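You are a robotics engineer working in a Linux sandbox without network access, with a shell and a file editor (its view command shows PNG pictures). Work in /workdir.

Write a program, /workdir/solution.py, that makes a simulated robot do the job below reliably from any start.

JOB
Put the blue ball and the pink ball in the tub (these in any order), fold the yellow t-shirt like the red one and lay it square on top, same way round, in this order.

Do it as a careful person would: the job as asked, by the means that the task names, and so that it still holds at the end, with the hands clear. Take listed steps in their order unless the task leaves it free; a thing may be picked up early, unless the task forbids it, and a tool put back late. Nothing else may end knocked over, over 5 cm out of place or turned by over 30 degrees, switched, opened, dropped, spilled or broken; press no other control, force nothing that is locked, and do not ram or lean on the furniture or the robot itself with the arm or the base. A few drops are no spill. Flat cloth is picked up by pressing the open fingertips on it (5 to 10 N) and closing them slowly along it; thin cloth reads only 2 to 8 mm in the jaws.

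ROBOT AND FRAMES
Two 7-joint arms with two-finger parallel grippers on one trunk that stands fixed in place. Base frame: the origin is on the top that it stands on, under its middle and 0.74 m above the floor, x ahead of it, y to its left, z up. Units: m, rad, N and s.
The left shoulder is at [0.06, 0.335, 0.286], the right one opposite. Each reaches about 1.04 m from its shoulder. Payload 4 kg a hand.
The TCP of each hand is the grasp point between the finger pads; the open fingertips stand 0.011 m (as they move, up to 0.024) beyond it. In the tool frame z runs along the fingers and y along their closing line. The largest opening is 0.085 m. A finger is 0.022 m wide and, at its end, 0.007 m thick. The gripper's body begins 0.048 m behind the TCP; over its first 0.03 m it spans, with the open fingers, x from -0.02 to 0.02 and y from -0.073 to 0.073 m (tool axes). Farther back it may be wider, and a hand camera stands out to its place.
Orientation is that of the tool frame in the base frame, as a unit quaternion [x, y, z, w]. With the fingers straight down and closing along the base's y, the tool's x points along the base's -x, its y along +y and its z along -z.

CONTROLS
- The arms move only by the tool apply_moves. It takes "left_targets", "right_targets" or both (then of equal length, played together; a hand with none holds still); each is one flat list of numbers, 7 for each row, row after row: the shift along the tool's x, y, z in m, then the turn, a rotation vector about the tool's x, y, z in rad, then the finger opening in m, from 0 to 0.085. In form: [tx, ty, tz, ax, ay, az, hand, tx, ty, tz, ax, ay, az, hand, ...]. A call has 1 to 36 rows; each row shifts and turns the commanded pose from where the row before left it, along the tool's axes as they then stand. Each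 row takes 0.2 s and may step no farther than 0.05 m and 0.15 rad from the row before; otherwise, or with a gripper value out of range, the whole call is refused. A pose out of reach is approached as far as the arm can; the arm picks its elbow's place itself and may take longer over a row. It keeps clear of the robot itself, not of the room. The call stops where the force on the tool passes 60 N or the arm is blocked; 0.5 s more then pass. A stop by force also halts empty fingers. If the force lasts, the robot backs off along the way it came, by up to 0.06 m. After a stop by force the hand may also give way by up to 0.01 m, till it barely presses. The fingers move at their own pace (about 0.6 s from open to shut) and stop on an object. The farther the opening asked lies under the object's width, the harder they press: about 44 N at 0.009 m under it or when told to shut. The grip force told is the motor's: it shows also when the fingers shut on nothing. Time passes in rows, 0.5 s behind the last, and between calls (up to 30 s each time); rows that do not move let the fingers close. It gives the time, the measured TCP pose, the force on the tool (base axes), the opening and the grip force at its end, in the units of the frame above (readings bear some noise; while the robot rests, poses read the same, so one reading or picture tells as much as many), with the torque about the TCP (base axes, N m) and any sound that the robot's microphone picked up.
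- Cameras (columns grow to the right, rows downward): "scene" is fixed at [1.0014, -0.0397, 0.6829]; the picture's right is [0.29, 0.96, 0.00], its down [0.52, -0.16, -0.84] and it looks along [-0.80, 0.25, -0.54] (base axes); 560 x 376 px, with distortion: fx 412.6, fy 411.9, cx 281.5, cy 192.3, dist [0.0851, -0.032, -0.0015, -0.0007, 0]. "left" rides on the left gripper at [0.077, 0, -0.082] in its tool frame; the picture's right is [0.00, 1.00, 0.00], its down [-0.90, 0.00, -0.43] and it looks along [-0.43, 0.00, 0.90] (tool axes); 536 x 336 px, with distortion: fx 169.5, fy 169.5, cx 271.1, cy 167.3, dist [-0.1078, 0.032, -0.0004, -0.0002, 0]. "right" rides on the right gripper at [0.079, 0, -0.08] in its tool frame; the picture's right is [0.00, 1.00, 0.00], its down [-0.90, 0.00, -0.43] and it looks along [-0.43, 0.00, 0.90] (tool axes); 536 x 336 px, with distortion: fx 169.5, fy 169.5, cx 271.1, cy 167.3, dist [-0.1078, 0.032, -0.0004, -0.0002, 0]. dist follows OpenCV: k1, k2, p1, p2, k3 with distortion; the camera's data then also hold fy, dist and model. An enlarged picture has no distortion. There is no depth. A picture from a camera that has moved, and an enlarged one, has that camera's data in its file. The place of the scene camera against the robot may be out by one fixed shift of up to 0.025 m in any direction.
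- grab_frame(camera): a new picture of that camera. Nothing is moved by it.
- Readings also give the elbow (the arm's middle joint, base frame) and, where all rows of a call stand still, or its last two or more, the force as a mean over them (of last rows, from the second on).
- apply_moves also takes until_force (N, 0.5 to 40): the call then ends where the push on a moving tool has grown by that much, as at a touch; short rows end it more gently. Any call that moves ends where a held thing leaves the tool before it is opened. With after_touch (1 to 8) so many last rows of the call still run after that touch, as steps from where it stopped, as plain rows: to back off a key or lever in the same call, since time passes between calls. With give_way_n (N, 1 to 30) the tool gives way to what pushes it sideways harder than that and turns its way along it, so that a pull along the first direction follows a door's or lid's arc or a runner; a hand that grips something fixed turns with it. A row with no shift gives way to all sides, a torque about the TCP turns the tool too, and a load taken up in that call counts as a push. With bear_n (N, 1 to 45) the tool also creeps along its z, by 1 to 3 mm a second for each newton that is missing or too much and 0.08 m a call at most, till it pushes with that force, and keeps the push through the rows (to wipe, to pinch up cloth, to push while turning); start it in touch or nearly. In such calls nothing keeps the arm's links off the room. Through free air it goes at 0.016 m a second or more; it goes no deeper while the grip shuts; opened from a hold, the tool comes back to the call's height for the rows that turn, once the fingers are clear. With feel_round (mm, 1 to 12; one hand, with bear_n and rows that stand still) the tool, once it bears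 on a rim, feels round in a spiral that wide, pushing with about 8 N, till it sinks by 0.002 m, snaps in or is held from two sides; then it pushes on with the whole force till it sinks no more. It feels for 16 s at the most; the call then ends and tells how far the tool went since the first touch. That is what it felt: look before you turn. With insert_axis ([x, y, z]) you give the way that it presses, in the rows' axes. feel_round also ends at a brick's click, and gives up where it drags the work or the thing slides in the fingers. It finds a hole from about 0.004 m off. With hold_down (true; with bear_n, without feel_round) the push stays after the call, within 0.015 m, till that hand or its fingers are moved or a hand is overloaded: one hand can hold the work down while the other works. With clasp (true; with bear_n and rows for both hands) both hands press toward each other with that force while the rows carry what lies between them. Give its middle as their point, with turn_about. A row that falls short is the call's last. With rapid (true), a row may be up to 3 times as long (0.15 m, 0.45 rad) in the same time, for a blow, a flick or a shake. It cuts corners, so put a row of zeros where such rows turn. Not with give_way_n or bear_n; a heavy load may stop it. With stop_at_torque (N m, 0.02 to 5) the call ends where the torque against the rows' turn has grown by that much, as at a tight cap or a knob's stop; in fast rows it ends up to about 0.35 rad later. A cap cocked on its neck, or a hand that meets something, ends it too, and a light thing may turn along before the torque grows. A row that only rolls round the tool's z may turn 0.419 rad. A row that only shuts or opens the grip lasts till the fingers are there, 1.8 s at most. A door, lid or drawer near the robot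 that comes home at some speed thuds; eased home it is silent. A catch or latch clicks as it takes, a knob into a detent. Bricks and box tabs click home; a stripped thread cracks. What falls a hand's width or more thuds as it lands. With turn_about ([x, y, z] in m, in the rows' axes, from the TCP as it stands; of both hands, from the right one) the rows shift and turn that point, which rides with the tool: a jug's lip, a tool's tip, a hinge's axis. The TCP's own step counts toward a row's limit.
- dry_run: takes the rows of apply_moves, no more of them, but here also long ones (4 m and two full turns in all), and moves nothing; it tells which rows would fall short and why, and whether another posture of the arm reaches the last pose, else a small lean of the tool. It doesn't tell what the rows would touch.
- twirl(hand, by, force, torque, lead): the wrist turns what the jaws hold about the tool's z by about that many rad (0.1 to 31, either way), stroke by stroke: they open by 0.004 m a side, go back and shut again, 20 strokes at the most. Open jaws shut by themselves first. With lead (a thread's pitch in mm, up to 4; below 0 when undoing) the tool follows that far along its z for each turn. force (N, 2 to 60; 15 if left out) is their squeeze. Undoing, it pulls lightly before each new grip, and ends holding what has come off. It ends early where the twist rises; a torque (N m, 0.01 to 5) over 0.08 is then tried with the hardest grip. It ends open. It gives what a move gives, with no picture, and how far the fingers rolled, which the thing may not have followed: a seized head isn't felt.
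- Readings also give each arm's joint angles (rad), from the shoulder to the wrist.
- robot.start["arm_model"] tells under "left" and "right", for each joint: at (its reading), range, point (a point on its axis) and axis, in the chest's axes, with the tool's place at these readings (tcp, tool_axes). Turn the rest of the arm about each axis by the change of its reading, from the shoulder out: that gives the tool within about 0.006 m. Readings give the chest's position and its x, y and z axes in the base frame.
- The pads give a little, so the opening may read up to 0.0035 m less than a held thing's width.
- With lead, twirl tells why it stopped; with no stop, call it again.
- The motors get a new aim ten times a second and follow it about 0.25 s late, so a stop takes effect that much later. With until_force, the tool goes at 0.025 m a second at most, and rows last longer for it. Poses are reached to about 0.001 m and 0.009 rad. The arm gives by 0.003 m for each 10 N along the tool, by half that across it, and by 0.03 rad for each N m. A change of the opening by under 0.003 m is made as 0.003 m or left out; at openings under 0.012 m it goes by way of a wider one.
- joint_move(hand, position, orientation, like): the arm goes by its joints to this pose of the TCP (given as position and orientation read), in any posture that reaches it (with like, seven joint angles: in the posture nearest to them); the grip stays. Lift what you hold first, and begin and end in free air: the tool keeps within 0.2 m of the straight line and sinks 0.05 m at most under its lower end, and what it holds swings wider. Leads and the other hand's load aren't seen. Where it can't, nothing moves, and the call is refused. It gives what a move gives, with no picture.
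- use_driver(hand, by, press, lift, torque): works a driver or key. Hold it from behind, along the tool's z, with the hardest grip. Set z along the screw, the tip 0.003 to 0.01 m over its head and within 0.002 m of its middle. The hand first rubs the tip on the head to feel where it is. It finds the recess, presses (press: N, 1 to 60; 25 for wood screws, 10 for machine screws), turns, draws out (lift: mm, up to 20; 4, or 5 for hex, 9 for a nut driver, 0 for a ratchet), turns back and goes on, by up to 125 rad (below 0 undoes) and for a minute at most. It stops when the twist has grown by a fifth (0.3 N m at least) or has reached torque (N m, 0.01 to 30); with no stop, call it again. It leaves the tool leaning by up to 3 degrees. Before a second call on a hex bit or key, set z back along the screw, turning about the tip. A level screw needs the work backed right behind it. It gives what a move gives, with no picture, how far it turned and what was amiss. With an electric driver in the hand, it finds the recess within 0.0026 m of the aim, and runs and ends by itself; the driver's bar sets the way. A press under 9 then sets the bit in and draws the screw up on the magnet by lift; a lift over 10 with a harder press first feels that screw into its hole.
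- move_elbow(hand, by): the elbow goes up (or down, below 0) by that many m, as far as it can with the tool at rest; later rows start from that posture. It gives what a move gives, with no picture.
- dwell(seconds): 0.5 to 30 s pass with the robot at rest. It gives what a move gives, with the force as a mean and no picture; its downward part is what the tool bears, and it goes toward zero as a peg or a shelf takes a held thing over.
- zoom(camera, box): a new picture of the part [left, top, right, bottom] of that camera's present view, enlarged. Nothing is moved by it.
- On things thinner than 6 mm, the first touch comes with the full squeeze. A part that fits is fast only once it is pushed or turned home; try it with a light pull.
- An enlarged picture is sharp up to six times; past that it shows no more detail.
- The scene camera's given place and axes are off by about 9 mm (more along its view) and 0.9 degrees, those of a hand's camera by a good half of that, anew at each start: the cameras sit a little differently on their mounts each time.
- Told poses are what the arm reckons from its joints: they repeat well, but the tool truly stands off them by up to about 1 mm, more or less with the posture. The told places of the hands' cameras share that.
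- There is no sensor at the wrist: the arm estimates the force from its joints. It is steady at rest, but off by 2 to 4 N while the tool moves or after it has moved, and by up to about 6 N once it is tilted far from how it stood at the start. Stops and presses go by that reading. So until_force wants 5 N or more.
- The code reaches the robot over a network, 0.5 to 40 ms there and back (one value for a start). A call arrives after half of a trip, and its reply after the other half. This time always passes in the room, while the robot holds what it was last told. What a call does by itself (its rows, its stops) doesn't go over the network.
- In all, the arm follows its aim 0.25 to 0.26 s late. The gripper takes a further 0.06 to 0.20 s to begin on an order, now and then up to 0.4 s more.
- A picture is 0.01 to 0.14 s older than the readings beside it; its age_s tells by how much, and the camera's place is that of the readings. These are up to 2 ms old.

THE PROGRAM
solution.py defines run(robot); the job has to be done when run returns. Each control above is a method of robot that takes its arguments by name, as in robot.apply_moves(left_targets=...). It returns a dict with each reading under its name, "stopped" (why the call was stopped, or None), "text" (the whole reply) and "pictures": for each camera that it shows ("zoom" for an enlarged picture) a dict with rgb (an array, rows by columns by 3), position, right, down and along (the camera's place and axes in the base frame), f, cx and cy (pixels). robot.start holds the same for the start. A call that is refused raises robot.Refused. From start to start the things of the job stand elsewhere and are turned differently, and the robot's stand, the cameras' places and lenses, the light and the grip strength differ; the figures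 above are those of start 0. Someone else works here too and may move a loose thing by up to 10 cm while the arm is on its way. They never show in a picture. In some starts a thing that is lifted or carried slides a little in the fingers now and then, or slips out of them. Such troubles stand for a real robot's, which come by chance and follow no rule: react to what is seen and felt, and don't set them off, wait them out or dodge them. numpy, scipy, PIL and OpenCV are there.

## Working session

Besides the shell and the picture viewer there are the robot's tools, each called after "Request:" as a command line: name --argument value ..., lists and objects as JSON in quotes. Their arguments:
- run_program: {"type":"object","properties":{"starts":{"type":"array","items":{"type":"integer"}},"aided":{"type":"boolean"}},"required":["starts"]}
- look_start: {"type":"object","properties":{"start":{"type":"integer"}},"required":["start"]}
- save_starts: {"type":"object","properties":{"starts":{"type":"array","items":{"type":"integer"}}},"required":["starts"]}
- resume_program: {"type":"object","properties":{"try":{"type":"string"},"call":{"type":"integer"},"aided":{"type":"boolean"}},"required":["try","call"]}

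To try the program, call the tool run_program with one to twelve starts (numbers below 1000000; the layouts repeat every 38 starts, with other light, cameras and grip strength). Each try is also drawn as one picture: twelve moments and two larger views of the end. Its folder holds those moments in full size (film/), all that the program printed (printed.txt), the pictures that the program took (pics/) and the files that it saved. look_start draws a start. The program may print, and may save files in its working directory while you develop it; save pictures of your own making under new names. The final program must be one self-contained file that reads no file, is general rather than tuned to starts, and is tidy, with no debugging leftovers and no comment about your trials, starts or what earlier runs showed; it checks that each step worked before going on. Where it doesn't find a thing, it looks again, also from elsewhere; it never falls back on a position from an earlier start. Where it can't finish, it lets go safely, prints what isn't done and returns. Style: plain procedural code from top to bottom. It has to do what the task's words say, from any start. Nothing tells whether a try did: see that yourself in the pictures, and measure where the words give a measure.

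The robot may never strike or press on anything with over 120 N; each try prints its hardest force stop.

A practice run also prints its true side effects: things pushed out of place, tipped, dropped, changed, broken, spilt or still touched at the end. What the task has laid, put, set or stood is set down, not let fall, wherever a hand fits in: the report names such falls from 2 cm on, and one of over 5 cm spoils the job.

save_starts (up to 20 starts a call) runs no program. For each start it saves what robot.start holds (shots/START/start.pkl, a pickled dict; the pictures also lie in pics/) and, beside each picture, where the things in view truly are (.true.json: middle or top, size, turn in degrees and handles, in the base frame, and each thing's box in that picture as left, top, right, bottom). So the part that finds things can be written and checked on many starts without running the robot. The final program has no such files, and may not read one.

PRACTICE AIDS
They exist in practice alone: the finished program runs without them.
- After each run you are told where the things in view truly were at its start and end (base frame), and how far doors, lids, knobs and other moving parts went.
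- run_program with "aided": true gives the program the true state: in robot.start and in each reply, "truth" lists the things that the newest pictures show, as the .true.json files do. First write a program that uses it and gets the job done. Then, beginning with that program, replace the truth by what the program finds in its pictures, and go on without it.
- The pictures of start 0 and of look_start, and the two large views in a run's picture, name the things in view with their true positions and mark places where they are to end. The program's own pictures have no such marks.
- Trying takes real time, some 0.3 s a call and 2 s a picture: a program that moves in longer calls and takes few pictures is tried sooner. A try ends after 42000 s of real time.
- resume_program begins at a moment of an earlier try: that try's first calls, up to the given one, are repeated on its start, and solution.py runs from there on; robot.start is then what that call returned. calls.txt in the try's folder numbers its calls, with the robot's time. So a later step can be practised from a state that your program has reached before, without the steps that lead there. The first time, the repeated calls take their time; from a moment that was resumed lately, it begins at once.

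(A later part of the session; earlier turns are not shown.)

```bash
cd /workdir/dev && cat vision.py
```

```text
# ---------------------------------------------------------------- finding things
# A patch is the list of the map's points that a thing covers. A box is [x, y, heading, length, width].

CELL = 0.002
MAP = np.array([-0.3, -1.0]) + CELL * np.stack(np.mgrid[:560, :1000], -1)


def colours(picture):
    """Which pixels show which colour, judged against the colour of the table."""
    rgb = cv2.GaussianBlur(picture['rgb'].astype(np.float32), (0, 0), 0.7) + 2
    bright = rgb.max(2)
    pale = rgb[(rgb.min(2) > 0.62 * bright) & (bright > 0.55 * np.percentile(bright, 95))]
    r, g, b = np.moveaxis(rgb / (np.median(pale, 0) if len(pale) > 100 else bright.mean()), 2, 0)
    lit = np.maximum(np.maximum(r, g), b) > 0.17
    return {'yellow': lit & (b < 0.47 * g) & (g > 0.62 * r) & (g < 1.1 * r),
            'red': lit & (g < 0.52 * r) & (b < 1.35 * g) & (b < 0.6 * r),
            'pink': lit & (g < 0.78 * r) & (b > 1.2 * g) & (b < 1.1 * r),
            'blue': lit & (r < 0.55 * b) & (g < 0.62 * b),
            'teal': lit & (r < 0.62 * g) & (g > 0.7 * b) & (g < 1.25 * b),
            'floor': lit & (b < 0.75 * r) & (b > 0.47 * g) & (b < 0.9 * g) & (g > 0.55 * r) & (g < 0.9 * r)}


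def chart(picture, z):
    """The colours of a picture, redrawn on the map for things at the height z."""
    pixels = project(picture, np.dstack([MAP, np.full(MAP.shape[:2], z)])).astype(np.float32)
    return {name: cv2.remap(mask.astype(np.float32), pixels, None, cv2.INTER_LINEAR) > 0.5 for name, mask in colours(picture).items()}


def disc(radius):
    return cv2.getStructuringElement(cv2.MORPH_ELLIPSE, (2 * round(radius / CELL) + 1,) * 2)


def outlines(mask, bridge=0.002):
    """Outlines of the patches in a mask, in the map's cells, largest first."""
    mask = cv2.morphologyEx(mask.astype(np.uint8), cv2.MORPH_CLOSE, disc(bridge))
    mask = cv2.morphologyEx(mask, cv2.MORPH_OPEN, disc(0.002))
    return sorted(cv2.findContours(mask, cv2.RETR_EXTERNAL, cv2.CHAIN_APPROX_NONE)[0], key=cv2.contourArea, reverse=True)


def filled(outline):
    return cv2.drawContours(np.zeros(MAP.shape[:2], np.uint8), [outline], -1, 1, -1) > 0


def area(patch):
    return len(patch) * CELL ** 2


def in_frame(points, origin, degrees):
    """Points as distances along a heading and to its left."""
    return (points - origin[:2]) @ np.stack([unit(degrees), unit(degrees + 90)], 1)


def from_frame(points, origin, degrees):
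    return origin[:2] + np.asarray(points) @ np.stack([unit(degrees), unit(degrees + 90)])


def box_round(patch):
    middle, sides, turn = cv2.minAreaRect(patch.astype(np.float32))
    return np.array([*middle, turn + 90 * (sides[1] > sides[0]), max(sides) + CELL, min(sides) + CELL])


def find_shirt(picture, z=0.005):
    """The yellow shirt: its outline, its patch and the patch of its print."""
    seen = chart(picture, z)
    for outline in outlines((seen['yellow'] | seen['blue']) & (MAP[..., 0] < S['edge'] + 0.02), 0.005)[:4]:
        inside = cv2.dilate(filled(outline).astype(np.uint8), disc(0.002)) > 0
        if area(MAP[inside & seen['yellow']]) > 0.008:
            outline = outlines(inside)[0][:, 0]
            return {'outline': MAP[outline[:, 1], outline[:, 0]], 'patch': MAP[inside], 'print': MAP[inside & seen['blue']]}
    return None


def find_ball(picture, colour):
    """The middle of the roundest ball-sized patch of a colour that is not a print on a shirt."""
    seen, balls = chart(picture, BALL_HEIGHT / 2), []
    for outline in outlines(seen[colour])[:6]:
        inside = filled(outline)
        box = box_round(MAP[inside])
        ring = (cv2.dilate(inside.astype(np.uint8), disc(0.02)) > 0) & ~inside
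        cloth = (seen['red'] | seen['yellow'])[ring].mean()
        if 0.033 < box[4] < 0.065 and box[3] < 0.085 and cloth < 0.25:
            balls.append((size(box[3:] - BALL_HEIGHT) + 0.2 * cloth, MAP[inside].mean(0)))
    return min(balls, key=lambda ball: ball[0])[1] if balls else None


def find_tub(picture):
    """The box round the tub's rim. Balls in it may hide parts of the rim."""
    teal = chart(picture, TUB_HEIGHT)['teal']
    parts = sorted((teal & filled(outline) for outline in outlines(cv2.dilate(teal.astype(np.uint8), disc(0.012)))[:5]), key=np.sum)
    box = box_round(MAP[parts[-1]]) if parts else np.zeros(5)
    return box if 0.12 < box[3] < 0.16 and 0.062 < box[4] < 0.1 else None


def find_top(picture, colour, z):
    """The patch of a folded shirt that lies on top of the pile."""
    seen = chart(picture, z)
    found = outlines(seen[colour] & (MAP[..., 1] > 0.05))
    return MAP[filled(cv2.convexHull(found[0]))] if found and cv2.contourArea(found[0]) * CELL ** 2 > 0.015 else None


def find_pile(picture):
    """The box of the pile with its height, heading away from the collar: there the corners are cut away, and at the other end lies the print."""
    for colour, z in (('red', PILE_HEIGHT), ('yellow', PACKET_HEIGHT)):
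        patch = find_top(picture, colour, z)
        if patch is None:
            continue
        box = box_round(patch)
        blue = MAP[chart(picture, z)['blue']]
        blue = blue[(abs(in_frame(blue, box, box[2])) < box[3:] / 2).all(1)]
        if area(patch) > 0.8 * box[3] * box[4] and 0.15 < box[4] < box[3] < 0.27 and area(blue) > 0.001:
            return np.r_[box[:2], nearest(nearest(box[2], heading(blue.mean(0) - box[:2]), 90), 0), box[3:], z]
    return None


def find_edge(picture):
    """How far ahead the table ends."""
    floor = cv2.morphologyEx(chart(picture, 0)['floor'].astype(np.uint8), cv2.MORPH_OPEN, disc(0.014)) > 0
    floor = (floor & (MAP[..., 0] > 0.2))[:, abs(MAP[0, :, 1] - 0.15) < 0.45]
    return np.median(MAP[floor.argmax(0), 0, 0][floor.any(0)]) if floor.any(0).sum() > 100 else None


def corners(outline):
    """For each point of an outline: how unlike the corner of a cut piece it is, and the way into the cloth."""
    outline = gaussian_filter1d(outline, 1, axis=0, mode='wrap')
    back, ahead = (np.stack([np.roll(outline, way * k, 0) - outline for k in range(2, 21)]) for way in (1, -1))
    arms = [side[-1] / size(side[-1])[:, None] for side in (back, ahead)]
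    bent = sum(abs(np.einsum('kni,ni->kn', side, line[:, ::-1] * [1, -1])).mean(0) for side, line in zip((back, ahead), arms))
    angle = np.degrees(np.arccos(np.clip((arms[0] * arms[1]).sum(1), -1, 1)))
    inward = (arms[0] + arms[1]) / (size(arms[0] + arms[1])[:, None] + 1e-9)
    inside = [cv2.pointPolygonTest(outline.astype(np.float32), tuple(p), False) > 0 for p in outline + 0.012 * inward]
    return np.where(inside, bent / 0.002 + np.maximum(abs(angle - 85) - 15, 0) / 15, np.inf), inward


def find_hem(shirt, towards):
    """The two corners of the hem, left and right as seen from the collar, if the shirt has such a straight and square end that way."""
    found = []
    for way in range(towards - 25, towards + 26, 5):
        ends = shirt['outline'][[(shirt['outline'] @ unit(way + turn)).argmax() for turn in (45, -45)]]
        width, up = size(ends[0] - ends[1]), heading(ends[0] - ends[1]) + 90
        if 0.25 < width < 0.35:
            u, v = in_frame(shirt['patch'], ends.mean(0), up).T
            inside = (u > 0) & (u < 0.08) & (abs(v) < width / 2)
            flaw = 1 + (area(u[(u < 0.08) & ~inside]) - area(u[inside])) / (0.08 * width)
            if area(shirt['print']) < 0.003 or size(in_frame(shirt['print'].mean(0), ends.mean(0), up) - [0.22, 0]) < 0.06:
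                found.append((flaw + abs(width - 0.315), ends))
    flaw, ends = min(found, key=lambda hem: hem[0], default=(1, None))
    log('HEM', round(flaw, 2), None if ends is None else np.round(ends, 3).tolist()) #DEV
    return ends if flaw < 0.27 else None
```

```bash
cd /workdir/dev && cat steps.py
```

```text
# ---------------------------------------------------------------- looking

SWEEP = np.array([[0.24, 0.55], [0.3, 0.25], [0.2, 0.8], [0.28, -0.05], [0.3, -0.28]])


def hand_for(place):
    return 'left' if place[1] > 0.2 else 'right'


def round_foot(hand, place):
    """A waypoint in front of the arm's own foot, if the way to a place leads past that."""
    crossing = (S[hand][1] - SHOULDER[hand][1]) * (place[1] - SHOULDER[hand][1]) < 0 and min(S[hand][0], place[0]) < 0.3
    return pose([0.34, SHOULDER[hand][1], max(S[hand][2], 0.25)]) if crossing else raised(hand)


def view(place, reach, turn=0, hand=None):
    """An enlarged picture of the table round a place, from a hand held above it."""
    place, hand = np.array(place[:2]), hand or hand_for(place)
    yaw = turn + (20 if place[1] > 0.4 else 0)
    spots = np.array([viewpoint([place[0] + ahead, place[1], 0.48], [*(place - 0.155 * unit(yaw)), 0], yaw) for ahead in (0, 0.03, 0.06, 0.1)])
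    spot = spots[np.maximum(arm(hand, spots)[1].max(1), 0.005).argmin()]
    spot[6] = OPEN
    ways = {side: [raised(side), aside(side), aside(side), aside(side)] for side in HANDS if size(S[side][:2] - place) < 0.42 and not holds_cloth(side)}
    move(**{**ways, hand: [raised(hand), round_foot(hand, spot), spot, spot]})
    S['wide'] = photo(hand)
    return enlarged(hand, S['wide'], np.c_[from_frame(reach * np.array([[0.7, 1], [0.7, -1], [-0.7, 1], [-0.7, -1]]), place, yaw), np.zeros(4)])


def find(finder, near, reach=0.36):
    """Look for a thing near a place, then from the sides, then all over the table."""
    for place, turn in [(near, 0), (near, 40), (near, -40)] + [(place, 0) for place in SWEEP]:
        found = finder(view(place, reach, turn))
        if found is not None:
            return found
        reach = 0.42
    return None


# ---------------------------------------------------------------- balls

def box_gap(boxes, points):
    """How far boxes are from the nearest of some points; below 0 where one is inside."""
    gap, (c, s) = np.inf, unit(boxes[..., 2])
    for point in points:
        x, y = np.moveaxis(point - boxes[..., :2], -1, 0)
        along, across = abs(x * c + y * s) - boxes[..., 3] / 2, abs(y * c - x * s) - boxes[..., 4] / 2
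        gap = np.minimum(gap, np.hypot(np.maximum(along, 0), np.maximum(across, 0)) + np.minimum(np.maximum(along, across), 0))
    return gap


def rim(box):
    steps = np.linspace(-0.5, 0.5, 9)
    return from_frame([p for a in steps for b in (-0.5, 0.5) for p in ([a, b], [b, a])] * box[3:], box, box[2])


def grasp_pose(hand, place, z, yaws, near=()):
    """The easiest pose at a place that has one of these yaws and keeps the open fingers off the points near it."""
    yaw, tilt = (grid.ravel() for grid in np.meshgrid(nearest(np.array(yaws), outward(hand, place)), np.arange(-20, 41, 5.0)))
    q = np.c_[np.tile([*place[:2], z], (len(yaw), 1)), yaw, (tilt * unit(yaw)).T, 0 * yaw]
    room = box_gap(np.c_[q[:, :2], yaw + 90, np.tile([0.11, 0.025], (len(yaw), 1))], near)
    cost = ((arm(hand, q)[1] * 400) ** 2).sum(1) + (tilt / 20) ** 2 + ((yaw - S[hand][3]) / 120) ** 2 + (np.maximum(0.025 - room, 0) * 150) ** 2
    return q[cost.argmin()]


def backed(q, distance, grip=np.nan):
    return np.r_[q[:3] - distance * axes(q)[:, 2], q[3:6], grip]


def holds_ball(hand):
    return S['reply'][hand + '_grip_width'] > BALL_HEIGHT - 0.007


def take_ball(hand, colour, ball, near):
    for _ in range(3):
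        q = grasp_pose(hand, ball, 0.013, np.arange(0, 360, 15.0), near)
        move(**{hand: [raised(hand), backed(q, 0.13, OPEN), backed(q, 0.08), backed(q, 0.08)]})
        seen = find_ball(photo(hand), colour)
        log('BALL', colour, ball, seen) #DEV
        if seen is None or size(seen - ball) > 0.15:
            return False
        ball, shift = seen, size(seen - ball)
        if shift < 0.02:
            q[:2] = ball
            if move(**{hand: [backed(q, 0.06), backed(q, 0)]}, until_force=15):
                move(**{hand: [pose(lean=q[4:6], grip=BALL_HEIGHT - 0.011), pose(lean=q[4:6]), backed(q, 0.1)]})
            return holds_ball(hand)
    return False


def set_ball_in_tub(hand, tub, other):
    """Lower the held ball into the end of the tub that is farther from the other ball."""
    for _ in range(3):
        end = max((from_frame([a, 0], tub, tub[2]) for a in (-0.033, 0.033)), key=lambda p: size(p - other))
        q = grasp_pose(hand, end, TUB_HEIGHT - 0.001, [tub[2], tub[2] + 180])
        above = backed(q, 0.13) - np.r_[0.04 * unit(q[3]), np.zeros(5)]
        move(**{hand: [raised(hand), above, above]})
        seen = find_tub(photo(hand))
        log('TUB', tub, seen) #DEV
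        if not holds_ball(hand):
            return
        if seen is None:
            continue
        tub, shift = seen, seen[:2] - tub[:2]
        if size(shift) < 0.02:
            q[:2] += shift
            move(**{hand: backed(q, 0.045)})
            move(**{hand: backed(q, 0)}, until_force=8)
            move(**{hand: [pose(lean=q[4:6], grip=0.065), pose(lean=q[4:6]), backed(q, 0.1)]})
            return
    put_down(hand)


def put_down(hand):
    move(**{hand: [pose(S['taken from'], 0.12), pose(z=0.05)]})
    move(**{hand: pose(z=0.013)}, until_force=8)
    move(**{hand: [pose(grip=OPEN), pose(), raised(hand)]})


def in_tub(ball, tub):
    return box_gap(tub, [ball]) < -0.01


def tub_and_balls(picture):
    things = find_tub(picture), {colour: find_ball(picture, colour) for colour in ('blue', 'pink')}, find_pile(picture)
    return None if things[0] is None or any(ball is None for ball in things[1].values()) else things


def put_balls_in_tub():
    near = SWEEP[0]
    for _ in range(8):
        found = find(tub_and_balls, near, 0.42)
        if found is None:
            return False
        tub, balls, pile = found
        S['tub'], hand = tub, hand_for(tub)
        left_over = sorted((colour for colour in balls if not in_tub(balls[colour], tub)), key=lambda colour: -size(balls[colour] - tub[:2]))
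        if not left_over:
            return True
        S['taken from'] = balls.pop(left_over[0])
        other, = balls.values()
        things = np.concatenate([rim(box[:5]) for box in (tub, np.r_[other, 0, 0.045, 0.045], pile) if box is not None])
        if take_ball(hand, left_over[0], S['taken from'], things):
            set_ball_in_tub(hand, tub, other)
    return False


# ---------------------------------------------------------------- moving the pile and the tub
# Only the left hand reaches the pile where it stands. So it is slid round the left arm's foot to a station, and pushed back at the end.

def station():
    return np.array([np.clip(S['edge'] - 0.06, 0.265, 0.29), 0.21])


def lane():
    return min(station()[0] + 0.015, S['edge'] - 0.055)


def slide_pile(marks):
    """Press the open fingertips on the pile and take it through some poses, cutting the corners a little."""
    way, options = stretched(marks, np.ceil(size(np.diff(marks, axis=0) * [1, 1, 0.002]) / 0.02 + 0.01)), []
    way[1:-1] = gaussian_filter1d(way, 1.5, axis=0, mode='nearest')[1:-1]
    for ahead, turn, tilt in product((0.0, 0.045), range(-140, 81, 20), range(-30, 31, 5)):
        places, yaws = [from_frame(ahead * unit(turn), box, box[2]) for box in way], way[:, 2] + turn
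        options.append(np.c_[places, PILE_HEIGHT - 0.005 + 0 * yaws, yaws, (tilt * unit(yaws)).T, OPEN + 0 * yaws])
    q = min(options, key=lambda q: (max(arm('left', q)[1].max(), q[:, 0].max() + 0.035 - S['edge']) * 400) ** 2 + (size(q[0, 4:6]) / 20) ** 2)
    log('SLIDE', np.round(way[[0, -1]], 3).tolist(), round(q[0, 3] - way[0, 2]), np.round(q[0, 4:6]), arm('left', q)[1].max().round(3)) #DEV
    if move(left=[raised('left'), backed(q[0], 0.09, OPEN), backed(q[0], 0.03), q[0]], step=[0.045, 0.045, 0.03, 0.015]):
        move(left=list(q), step=0.025, rows=[6] + [1] * (len(q) - 1), bear_n=12)
    move(left=backed(S['left'], 0.08), step=0.03)


def turn_pile(pile, to):
    """Turn the pile clockwise, with a fingertip low against each of its ends, near opposite corners."""
    ways, count = {}, int((pile[2] - to) / 10) + 2
    turns = np.r_[pile[2], np.linspace(pile[2], to, count), to]
    middles = np.c_[pile[0] + 0 * turns, np.interp(turns, [pile[2] - 40, pile[2]], [0.14, pile[1]])]
    for hand, side in zip(HANDS, (1, -1)):
        reaches = 0.124 + np.r_[0.03, np.zeros(count), 0.018]
        way = [pose(from_frame([side * reach, -side * 0.06], place, turn), 0.007, turn, -26 * unit(turn / 2) if side > 0 else (20, 0), 0)
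               for reach, place, turn in zip(reaches, middles, turns)]
        ways[hand] = [raised(hand), backed(way[0], 0.13), *way, backed(way[-1], 0.13)]
    move(**ways, step=[0.045, 0.045, 0.035] + [0.015] * (count + 1) + [0.045])


def push_pile(hand, pile, face, half, shift):
    """Push the pile along by a shift, with the open fingertips low on the side that looks away from a heading."""
    way, yaw = unit(np.clip(nearest(heading(shift), face), face - 22, face + 22)), nearest(face, outward(hand, pile), 180)
    start, shift = pile[:2] - way * (half + 0.006) / (way @ unit(face)), (shift @ way) * way
    places = np.r_[[start - 0.055 * unit(face)], np.linspace(start, start + shift, 6), [start + shift - 0.02 * unit(face)]]
    options = [np.array([pose(place, (tilt - 46) / 3500, yaw, tilt * unit(face), OPEN) for place in places]) for tilt in range(26, 55, 7)]
    q = min(options, key=lambda q: max(arm(hand, q)[1][:, :2].max(), 0.003))
    other = HANDS[hand == 'left']
    ways = {other: [raised(other), aside(other) + np.r_[0, 0.2 * (other == 'left'), 0.1, np.zeros(4)], pose(), pose()],
            hand: [raised(hand), pose(q[0, :2] - 0.03 * unit(face), 0.16, yaw, grip=OPEN), backed(q[0], 0.05), q[0]]}
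    if move(**ways, step=[0.045, 0.045, 0.045, 0.02]):
        move(**{hand: list(q[1:])}, step=0.018)
    move(**{hand: [backed(S[hand], 0.05), pose(z=0.17)]})


def push_tub(tub, shift):
    """Push the tub along its length with two fingertips, as nearly by a shift as that goes."""
    face = nearest(tub[2], heading(shift), 180)
    way = unit(np.clip(heading(shift), face - 10, face + 10))
    start = tub[:2] - (tub[3] / 2 + 0.006) * unit(face)
    end = start + (shift @ way) * way
    above = pose(start - 0.022 * unit(face), 0.12, nearest(face, outward('left', tub), 180), grip=0.035)
    if move(left=[raised('left'), above, pose(z=0.06)]) and move(left=pose(z=0.012), until_force=10):
        move(left=[pose(start), pose(end), pose(end - 0.015 * unit(face))], step=0.015)
    move(left=raised('left'))


def see_pile(near):
    """Find the pile, and look again from right above it if it was elsewhere than thought."""
    S['pile'] = find(find_pile, near, 0.34)
    if S['pile'] is not None and size(S['pile'][:2] - near[:2]) > 0.05:
        S['pile'] = find(find_pile, S['pile'], 0.34)
    log('PILE', None if S['pile'] is None else np.round(S['pile'], 3).tolist()); pile_truth() #DEV
    return S['pile']


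def move_tub(place):
    """Push the tub until it is level with a place."""
    for _ in range(4):
        tub = find(find_tub, S['tub'], 0.3)
        log('TUB', None if tub is None else np.round(tub, 3).tolist()) #DEV
        if tub is None:
            break
        S['tub'], shift = tub, place - tub[:2]
        if abs(shift @ unit(tub[2])) < 0.015:
            return True
        push_tub(tub, shift)
        S['tub'] = place
    return False


def bring_pile():
    """Push the tub out of the way, slide the pile out from beside the arm's foot, and then to its station, turning its collar to the right."""
    near = np.array([lane(), S['home'][1]]) if 'home' in S else SWEEP[0] - [0.1, 0]
    for _ in range(7):
        pile, near = see_pile(near), station()
        if pile is None or pile[5] != PILE_HEIGHT:
            break
        if 'home' not in S:
            S['tub'] = tub = find(find_tub, S['tub'], 0.3)
            if tub is None:
                break
            S['home'], S['tub home'] = np.r_[pile[0], max(pile[1], min(pile[1] + 0.02, 0.535)), np.clip(5, pile[2] - 14, pile[2] + 14)], tub[:2]
            way = unit(np.clip(90, nearest(tub[2], 90, 180) - 10, nearest(tub[2], 90, 180) + 10))
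            if not move_tub(tub[:2] + way * max(S['home'][1] + 0.22 - tub[1], 0) / way[1]):
                break
        if pile[1] > 0.35 and pile[0] < lane() - 0.03:
            near = np.array([lane(), min(pile[1] + 0.02, S['home'][1])])
            slide_pile([pile[:3], [*near, S['home'][2]]])
        elif pile[1] > 0.35:
            slide_pile([pile[:3], [lane(), near[1] + 0.05, 90], [*near, 90]])
        elif size(pile[:2] - near) > 0.025 or abs(pile[2] - 90) > 7:
            slide_pile([pile[:3], [near[0], near[1] + abs(pile[2] - 90) / 500, (pile[2] + 90) / 2], [*near, 90]])
        else:
            return True
    return False


def put_pile_back():
    """Turn the pile back and push it home, first past the arm's foot and then in beside it. Then push the tub back too."""
    home, near = S['home'], station() if S['pile'] is None else S['pile']
    corner = np.array([station()[0], min(home[1], 0.645)])
    for _ in range(8):
        pile = see_pile(near)
        if pile is None:
            break
        shift, near = home[:2] - pile[:2], pile[:2]
        if pile[2] > 32 and pile[1] < 0.35:
            turn_pile(pile, 10)
        elif pile[1] < corner[1] - 0.025 and pile[0] > 0.22:
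            near = corner
            push_pile('right', pile, home[2] + 90, 0.088, near - pile[:2])
        elif shift[0] < -0.024:
            near = home
            push_pile('left', pile, home[2] + 180, 0.096, shift)
        else:
            return move_tub(S['tub home']) and size(shift) < 0.04
    return False
```

```bash
cd /workdir/dev && cat cloth.py
```

```text
# ---------------------------------------------------------------- spreading the shirt

def middle():
    """The middle of the free part of the table."""
    return np.array([min(S['edge'] - 0.125, 0.28), -0.02])


def see_shirt():
    hand = 'left' if holds_cloth('right') else 'right'
    place = np.array([S['edge'] / 2 + 0.03, 0.03 if hand == 'left' else 0])
    for turn, shift in ((0, 0), (25, 0.12), (-25, -0.15)):
        found = find_shirt(view(place + [0, shift], 0.39, turn, hand))
        shirt() #DEV
        if found is not None:
            return found
    return None


def on_table(place):
    return np.array([min(place[0], S['edge'] - 0.022), place[1]])


def let_go(hands=HANDS):
    """Lower what the hands hold on to the table, open them and lift them off."""
    empty = [hand for hand in hands if S[hand][6] == 0 and not holds_cloth(hand)]
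    if empty:
        move(**{hand: [raised(hand), aside(hand)] for hand in empty})
    hands = [hand for hand in hands if holds_cloth(hand)]
    if any(S[hand][2] > 0.1 for hand in hands):
        shift = middle() - np.mean([S[hand][:2] for hand in hands], 0)
        move(**{hand: pose(S[hand][:2] + shift, 0.06) for hand in hands})
    if hands:
        back = max(np.mean([S[hand][0] for hand in hands]) - S['edge'] + 0.05, 0)
        move(**{hand: [pose([S[hand][0] - back], 0.008), pose(grip=0.04), pose(), pose(z=0.11)] for hand in hands}, step=[0.03, 1, 1, 0.04])


def corner_spot(shirt, hand, cost, depth):
    """Where and which way to pinch the best corner that a hand can reach."""
    flaw, inward = corners(shirt['outline'])
    spots = shirt['outline'] + depth * inward
    cost = np.minimum(flaw, 6) + cost + 100 * np.isinf(flaw) + 200 * np.maximum(spots[:, 0] - S['edge'] + 0.025, 0)
    for _ in range(8):
        i = cost.argmin()
        if pinch_poses({hand: (on_table(spots[i]), nearest(heading(inward[i]), outward(hand, spots[i]), 180))})[1] < 12:
            break
        cost[size(spots - spots[i]) < 0.04] += 100
    return on_table(spots[i]), heading(inward[i])


def draw_out(shirt):
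    """Lift the shirt by one corner till it hangs free, and lay it down drawn out long. The right hand keeps hold."""
    place, inward = corner_spot(shirt, 'right', 0, 0.013)
    start, end = np.array([0.21, 0.12]), np.array([min(S['edge'] - 0.03, 0.42), -0.32])
    twist = nearest(heading(end - start) + 70 - inward, 0)
    if not pinch({'right': (place, nearest(inward, 45 - twist / 2, 180))}, 0.03):
        return False
    yaw = np.clip(S['right'][3] + twist, -75, 145)
    way = [pose(z=0.25), pose(start, 0.53, yaw), pose(), pose(start + 0.25 * (end - start), 0.36), pose(start + 0.8 * (end - start), 0.12), pose(end, 0.07)]
    return move(right=way, rows=[1, 1, 4, 1, 1, 1]) and holds_cloth('right')


def pair_heading():
    return nearest(heading(S['left'][:2] - S['right'][:2]), 90)


def carry(way, span, **options):
    """Move both hands, a span apart, through waypoints (their middle, their height, the heading from right to left)."""
    start, ways = pair_heading(), {hand: [] for hand in HANDS}
    marks = np.array([[*(S['left'][:3] + S['right'][:3]) / 2, start]] + [[*place, z, turn] for place, z, turn in way])
    parts = np.maximum(np.ceil(abs(np.diff(marks[:, 3])) / 20), 1)
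    for x, y, z, turn in np.transpose([np.interp(np.arange(1, parts.sum() + 1), np.r_[0, np.cumsum(parts)], column) for column in marks.T]):
        for hand, side in zip(HANDS, (1, -1)):
            place = [x, y] + side * span / 2 * unit(turn)
            ways[hand].append(pose(place, z, np.clip(S[hand][3] + turn - start, *outward(hand, place) + np.array([-150, 150]))))
    return move(**ways, **options) and all(holds_cloth(hand) for hand in HANDS)


def share_out(places, yaw, final):
    """Give two places to the hands, with the closing line along yaw + 90, for a carry that ends at a final heading."""
    choices = []
    for left, right in (places, places[::-1]):
        start = nearest(heading(left - right), 90)
        spots = {hand: (place, nearest(yaw, (outward(hand, place) + outward(hand, middle()) - final(start) + start) / 2, 180))
                 for hand, place in zip(HANDS, (left, right))}
        choices.append((pinch_poses(spots)[1] + ((start - 90) / 60) ** 2 + (abs(start - final(start)) > 135), spots))
    return min(choices, key=lambda choice: choice[0])[1]


def shake_out(shirt, cost):
    """Give the left hand a corner too, hang the shirt between the hands and lay it down towards the robot."""
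    place, inward = corner_spot(shirt, 'left', cost, 0.016)
    done = pinch({'left': (place, nearest(inward, outward('left', place), 180))}, 0.035)
    if done:
        span = np.clip(size(S['left'][:3] - S['right'][:3]), 0.22, 0.39)
        front, here = min(S['edge'], 0.47) - 0.045, (S['left'][:2] + S['right'][:2]) / 2
        way = [([front, 0], 0.44, 90)] * 2 + [([front - 0.02, 0], 0.33, 90), ([front - 0.14, 0], 0.22, 90), ([max(front - 0.29, 0.15), 0], 0.05, 90)]
        done = carry([(here, 0.16, pair_heading())] + way, span + 0.04, step=0.04)
    S['ends'] = [S[hand][:2] for hand in HANDS]
    let_go(['left'] if done else HANDS)


def lay_from_hem(hem, turn_over):
    """Hang the shirt from the corners of its hem and draw it flat along the table, collar to the right."""
    across, up = (hem[0] - hem[1]) / size(hem[0] - hem[1]), heading(hem[0] - hem[1]) + 90
    places = [on_table(corner - side * 0.02 * across + (0.01 if turn_over else 0.02) * unit(up)) for corner, side in zip(hem, (1, -1))]

    def final(start):
        return 180 * ((nearest(up - start, 0) > 0) != turn_over)

    if not pinch(share_out(places, up + 90, final), 0.03 if turn_over else 0.04):
        return False
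    start, turn, x = pair_heading(), final(pair_heading()), np.clip(S['edge'] - 0.11, 0.25, 0.28)
    span, here = max(size(places[0] - places[1]), 0.272), np.mean(places, 0)
    hang = np.array([x + 0.01, -0.2])
    way = [(here + 0.06 * unit(up), 0.14, start), ((here + hang) / 2 + 0.04 * unit(up), 0.36, (2 * start + turn) / 3)] + [(hang, 0.46, turn)] * 4
    return (carry(way, span) and carry([([x + 0.01, -0.17], 0.4, turn), ([x + 0.005, 0.02], 0.16, turn), ([x, 0.13], 0.05, turn),
                                        ([x, 0.19], 0.02, turn)], span, step=0.035))


def extents(along, across, stations):
    """Where a patch begins and ends along one direction, at stations across it."""
    return np.transpose([[cut.min(initial=0), cut.max(initial=0)] for cut in (along[abs(across - at) < 0.004] for at in stations)])


def collar_tips(patch):
    """The two tips of the collar of a patch that is given along and across the shirt."""
    hull = cv2.convexHull(patch.astype(np.float32))[:, 0]
    across = patch[patch[:, 0] < patch[:, 0].min() + 0.035, 1].mean()
    return max(np.stack([hull, np.roll(hull, 1, 0)], 1), key=lambda ends: min(across - ends[0, 1], ends[1, 1] - across))


def gauge(shirt, first=-0.11):
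    """Measure a shirt that lies front up, collar to the right. Its print marks the middle, and its near side the way to the hem."""
    if shirt is None or area(shirt['print']) < 0.003:
        return None
    way = 90
    for _ in range(3):
        g = {'frame': (shirt['print'].mean(0), way), 'across': np.linspace(-0.09, 0.09, 13)}
        u, v = in_frame(shirt['patch'], *g['frame']).T
        g['top'], g['hem'] = extents(u, v, g['across'])
        g['neck'] = collar_tips(np.c_[u, v])[:, 1].mean()
        g['along'] = np.linspace(first, np.median(g['hem']) - 0.03, 12)
        g['far'], g['near'] = extents(v, u, g['along'])
        way += np.clip(np.degrees(np.median((g['near'][4:] - g['near'][:-4]) / (g['along'][4] - g['along'][0] + 1e-9))), -15, 15)
    log('GAUGE', np.round(g['frame'][0], 3), round(g['frame'][1]), 'neck', round(g['neck'] * 1000), *(f"{k} {' '.join(map(str, abs(np.round(g[k][::2] * 1000).astype(int))))} |" for k in ('hem', 'top', 'near', 'far'))) #DEV
    return g


def lies_flat(shirt):
    """Whether the shirt lies open and front up, with its collar to the right. Its far side may hang over the table's edge."""
    g = gauge(shirt, 0.0)
    if g is None:
        return False
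    on_top = g['frame'][0][0] - g['across'] < S['edge'] - 0.025
    overhang = from_frame(np.c_[g['along'], g['far']], *g['frame'])[:, 0] > S['edge'] - 0.012
    return (abs(g['frame'][1] - 90) < 15 and g['frame'][0][0] < S['edge'] - 0.045 and (g['hem'][on_top] > 0.18).all() and (g['top'][on_top] < -0.125).all()
            and (g['near'] > 0.13).all() and (overhang | (g['far'] < -0.13)).all())


def spread_shirt():
    """Work the shirt flat, front up, from whatever state it is in."""
    stage, hem_lays = 0, 0
    for _ in range(S.get('tries', 18)):
        shirt = see_shirt()
        if shirt is None:
            break
        if not holds_cloth('right') and lies_flat(shirt):
            return shirt
        hem, outline = find_hem(shirt, 90 if hem_lays else 0), shirt['outline']
        if hem is not None and hem_lays < 3:
            let_go()
            lay_from_hem(hem, hem_lays > 0 and area(shirt['print']) < 0.0003)
            stage, hem_lays = 0, hem_lays + 1
            let_go()
        elif stage == 0 or not holds_cloth('right'):
            let_go()
            stage, hem_lays = 1, 0
            draw_out(shirt)
        elif stage == 1:
            stage = 2
            shake_out(shirt, -100 * size(outline - S['right'][:2]))
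        else:
            stage = 0
            shake_out(shirt, -100 * abs(in_frame(outline, S['ends'][0], heading(S['ends'][1] - S['ends'][0]))[:, 1]))
    let_go()
    return None


# ---------------------------------------------------------------- folding
# The ways of the hands are lists of (distance, height).

STRIP_WIDTH = 0.178
TUCK = [(0.03, 0.06), (0.09, 0.125), (0.15, 0.14), (0.15, 0.14), (0.07, 0.052), (0.015, 0.022), (0.005, 0.012)]
PAGE = [(-0.29, 0.06), (-0.22, 0.08), (-0.14, 0.09), (-0.075, 0.125), (-0.03, 0.168), (0.005, 0.187), (0.05, 0.155), (0.07, 0.11), (0.08, 0.062)]


def release(way):
    """Open both hands a little and stroke the pinched cloth flat as they leave."""
    return move(**{hand: [pose(grip=0.025), pose(), pose(S[hand][:2] + 0.035 * way, S[hand][2] + 0.002), pose(z=S[hand][2] + 0.09)] for hand in HANDS},
                step=[1, 1, 0.02, 0.045])


def tuck(g, at_hem, at_shoulder, side):
    """Lift one side along its fold line, and set it down so that the flap and the sleeve trail in underneath. The near side also draws the shirt off the table's edge."""
    way = g['frame'][1]
    places = {'left': from_frame([np.interp(at_hem, g['across'], g['hem']) - 0.02, at_hem], *g['frame']),
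              'right': from_frame([np.interp(at_shoulder, g['across'], g['top']) + 0.03, at_shoulder], *g['frame'])}
    if not pinch({hand: (place, nearest(way, outward(hand, place), 180)) for hand, place in places.items()}):
        return False
    inward, draw = unit(way - 90 * side), max(g['frame'][0][0] + 0.105 - S['edge'], 0) * (side > 0)
    steps = np.array(S.get('tuck', TUCK)) - np.outer([0, 0, 0, 0, 0, 0.4, 1], [draw, 0])
    ways = {hand: [pose(places[hand] + apart * unit(way) + a * inward, z) for a, z in steps] for hand, apart in zip(HANDS, (0.004, -0.004))}
    return move(**ways, step=0.03, rows=[1, 1, 1, 2, 1, 1, 1]) and all(holds_cloth(hand) for hand in HANDS) and release(-inward)


def fold_sides(shirt):
    """Tuck both sides under, evenly about the collar. Gives the measures of the strip."""
    g, line = gauge(shirt, 0.0), STRIP_WIDTH / 2 - 0.005
    if not tuck(g, np.median(g['near'][-3:]) - 0.162 + line, np.clip(g['neck'], -0.015, 0.015) + line, 1) or (g := gauge(see_shirt())) is None:
        return None
    if not tuck(g, np.median(g['near'][-4:]) - STRIP_WIDTH + 0.012, np.clip(g['neck'], -0.025, 0.025) - line, -1):
        return None
    return gauge(see_shirt())


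def pinch_strip(g, at, near_hand, inset, yaws, width):
    """Pinch the strip near both its sides. Gives the place between the hands and their span."""
    far, near = (np.interp(at, g['along'], g[side]) for side in ('far', 'near'))
    places = {hand: from_frame([at, near - inset if hand == near_hand else far + inset], *g['frame']) for hand in HANDS}
    if not pinch({hand: (places[hand], g['frame'][1] - 90 + yaw) for hand, yaw in zip(HANDS, yaws)}, width, 0.002):
        return None, None
    return (places['left'] + places['right']) / 2, size(places['left'] - places['right']) + 0.004


def make_room(g):
    """Draw the strip away by its shoulders, to make room for the pile at its hem."""
    here, span = pinch_strip(g, np.interp([-0.06, 0.06], g['across'], g['top']).mean() + 0.027, 'left', 0.02, (55, -15), 0.03)
    end = np.minimum(station() - [0, 0.54], S['edge'] - 0.088)
    return here is not None and carry([(here - [0, 0.03], 0.04, 180), (end + [0, 0.03], 0.04, 180), (end, 0.014, 180)], span, step=0.03) and release(unit(-90))


def fold_onto_pile(g, pile):
    """Draw the middle of the strip over the pile. The pile stops the hem, so the lower half turns over like a page, and the upper half follows."""
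    here, span = pinch_strip(g, g['top'].min() + S.get('fold', 0.215), 'right', 0.014, (0, 180), 0.036)
    if here is None:
        return False
    along, first = unit(pile[2]), max(in_frame(here, pile, pile[2])[0] + 0.01, -0.33)
    return carry([(pile[:2] + a * along, z, pile[2] - 90) for a, z in [(first, 0.02)] + S.get('page', PAGE)], span, step=0.03) and release(along)


def is_strip(g, slack):
    """Whether both sides are tucked under, straight and evenly about the collar."""
    if g is None:
        return False
    width, centre = g['near'] - g['far'], (g['near'] + g['far']) / 2
    flaws = [0.162 - np.median(width), 0.148 - width.min(), width.max() - 0.202, abs(centre).max() - 0.018, abs(g['neck'] - centre[0]) - 0.014,
             0.205 - g['hem'][3:-3].min(), g['top'][3:-3].max() + 0.15]
    log('STRIP', np.round(flaws, 3).tolist()) #DEV
    return max(flaws) < slack


def gauge_packet(pile):
    """Measure the folded shirt along and across the pile: its sides, its fold, the tips of its collar and its shoulders."""
    seen = chart(view(pile, 0.26), 0.052)
    found = outlines(seen['yellow'] | seen['blue'], 0.005)
    if not found:
        return None
    patch = in_frame(MAP[filled(found[0])], pile, pile[2])
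    tips = collar_tips(patch)
    frame = tips.mean(0), heading(tips[1] - tips[0]) - 90
    sides = extents(*in_frame(patch, *frame).T[::-1], [0.026])[:, 0]
    p = {'tips': tips, 'shoulders': from_frame(np.c_[[0.024, 0.024], np.clip(sides + [0.02, -0.02], [-0.085, 0.05], [-0.05, 0.085])], *frame),
         'fold': extents(*patch.T, np.linspace(-0.06, 0.06, 5))[1]}
    p['far'], p['near'] = extents(*patch.T[::-1], np.linspace(-0.07, 0.09, 9))
    log('PACK', *(f"{k} {' '.join(map(str, np.round(p[k].ravel() * 1000).astype(int)))} |" for k in p), np.round(packet_shift(p), 3), is_neat(p)); report() #DEV
    return p


def packet_shift(p):
    """How far the shoulders should go to lie over the lower half and the pile."""
    upper, middle = p['shoulders'][:, 1].mean(), (p['far'] + p['near']) / 2
    lower = 2 * middle[1:3].mean() - 0.7 * upper - 0.3 * middle[-2:].mean()
    goal = 0.7 * lower + 0.3 * (upper - p['tips'][:, 1].mean())
    return np.array([-np.clip((p['fold'].mean() + p['tips'][:, 0].mean()) / 1.6, 0, 0.025), np.clip(goal, -0.013, 0.013) - upper])


def is_neat(p):
    if p is None:
        return False
    edges = np.r_[abs(p['far'][1:] + 0.089), abs(p['near'][1:] - 0.089), abs(p['fold'] - 0.11), abs(p['tips'][:, 0] + 0.114)]
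    ragged = max(np.median(p['far']) - p['far'].min(), p['near'].max() - np.median(p['near']))
    return edges.max() < 0.023 and ragged < 0.013 and abs(p['tips'][:, 1].mean()) < 0.022 and 0.205 < p['fold'].mean() - p['tips'][:, 0].mean() < 0.255


def pinch_shoulders(p, pile):
    far, near = from_frame(p['shoulders'], pile, pile[2])
    done = pinch({'left': (far, pile[2] - 90), 'right': (near, pile[2] + 90)}, 0.028, 0, PILE_HEIGHT)
    return ((far + near) / 2, size(far - near) + 0.003) if done else (None, None)


def square_up(p, pile):
    """Lift the upper half by its shoulders and lay it down straight."""
    here, span = pinch_shoulders(p, pile)
    if here is None:
        return False
    (along, across), start = packet_shift(p), pair_heading()
    turn = start - np.degrees(across / 0.19)
    way = [([0.005, 0], 0.09, start), ([0.003, across], 0.09, turn), ([along - 0.002, across], 0.054, turn)]
    return carry([(from_frame(shift, here, pile[2]), z, turn) for shift, z, turn in way], span, step=0.015) and release(-0.7 * unit(pile[2]))


def clear_pile(pile):
    """Draw the shirt off the pile, and slide the pile out of the way of another go."""
    for _ in range(4):
        yellow = MAP[chart(view(pile, 0.26), PILE_HEIGHT + 0.01)['yellow']]
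        yellow = yellow[(abs(in_frame(yellow, pile, pile[2])) < [0.09, 0.06]).all(1)]
        if area(yellow) < 0.0005:
            break
        place = yellow[size(yellow - from_frame([-0.06, 0], pile, pile[2])).argmin()]
        if pinch({'right': (place, 0)}, 0.04, 0, PILE_HEIGHT):
            move(right=[pose(z=0.2), pose(middle(), 0.3), pose([middle()[0] - 0.02, -0.27], 0.1)], step=0.035)
        let_go()
    pile = see_pile(pile)
    if pile is not None and pile[5] == PILE_HEIGHT:
        slide_pile([pile[:3], [pile[0], 0.26, pile[2]], [lane(), min(S['home'][1], 0.6), S['home'][2]]])
```

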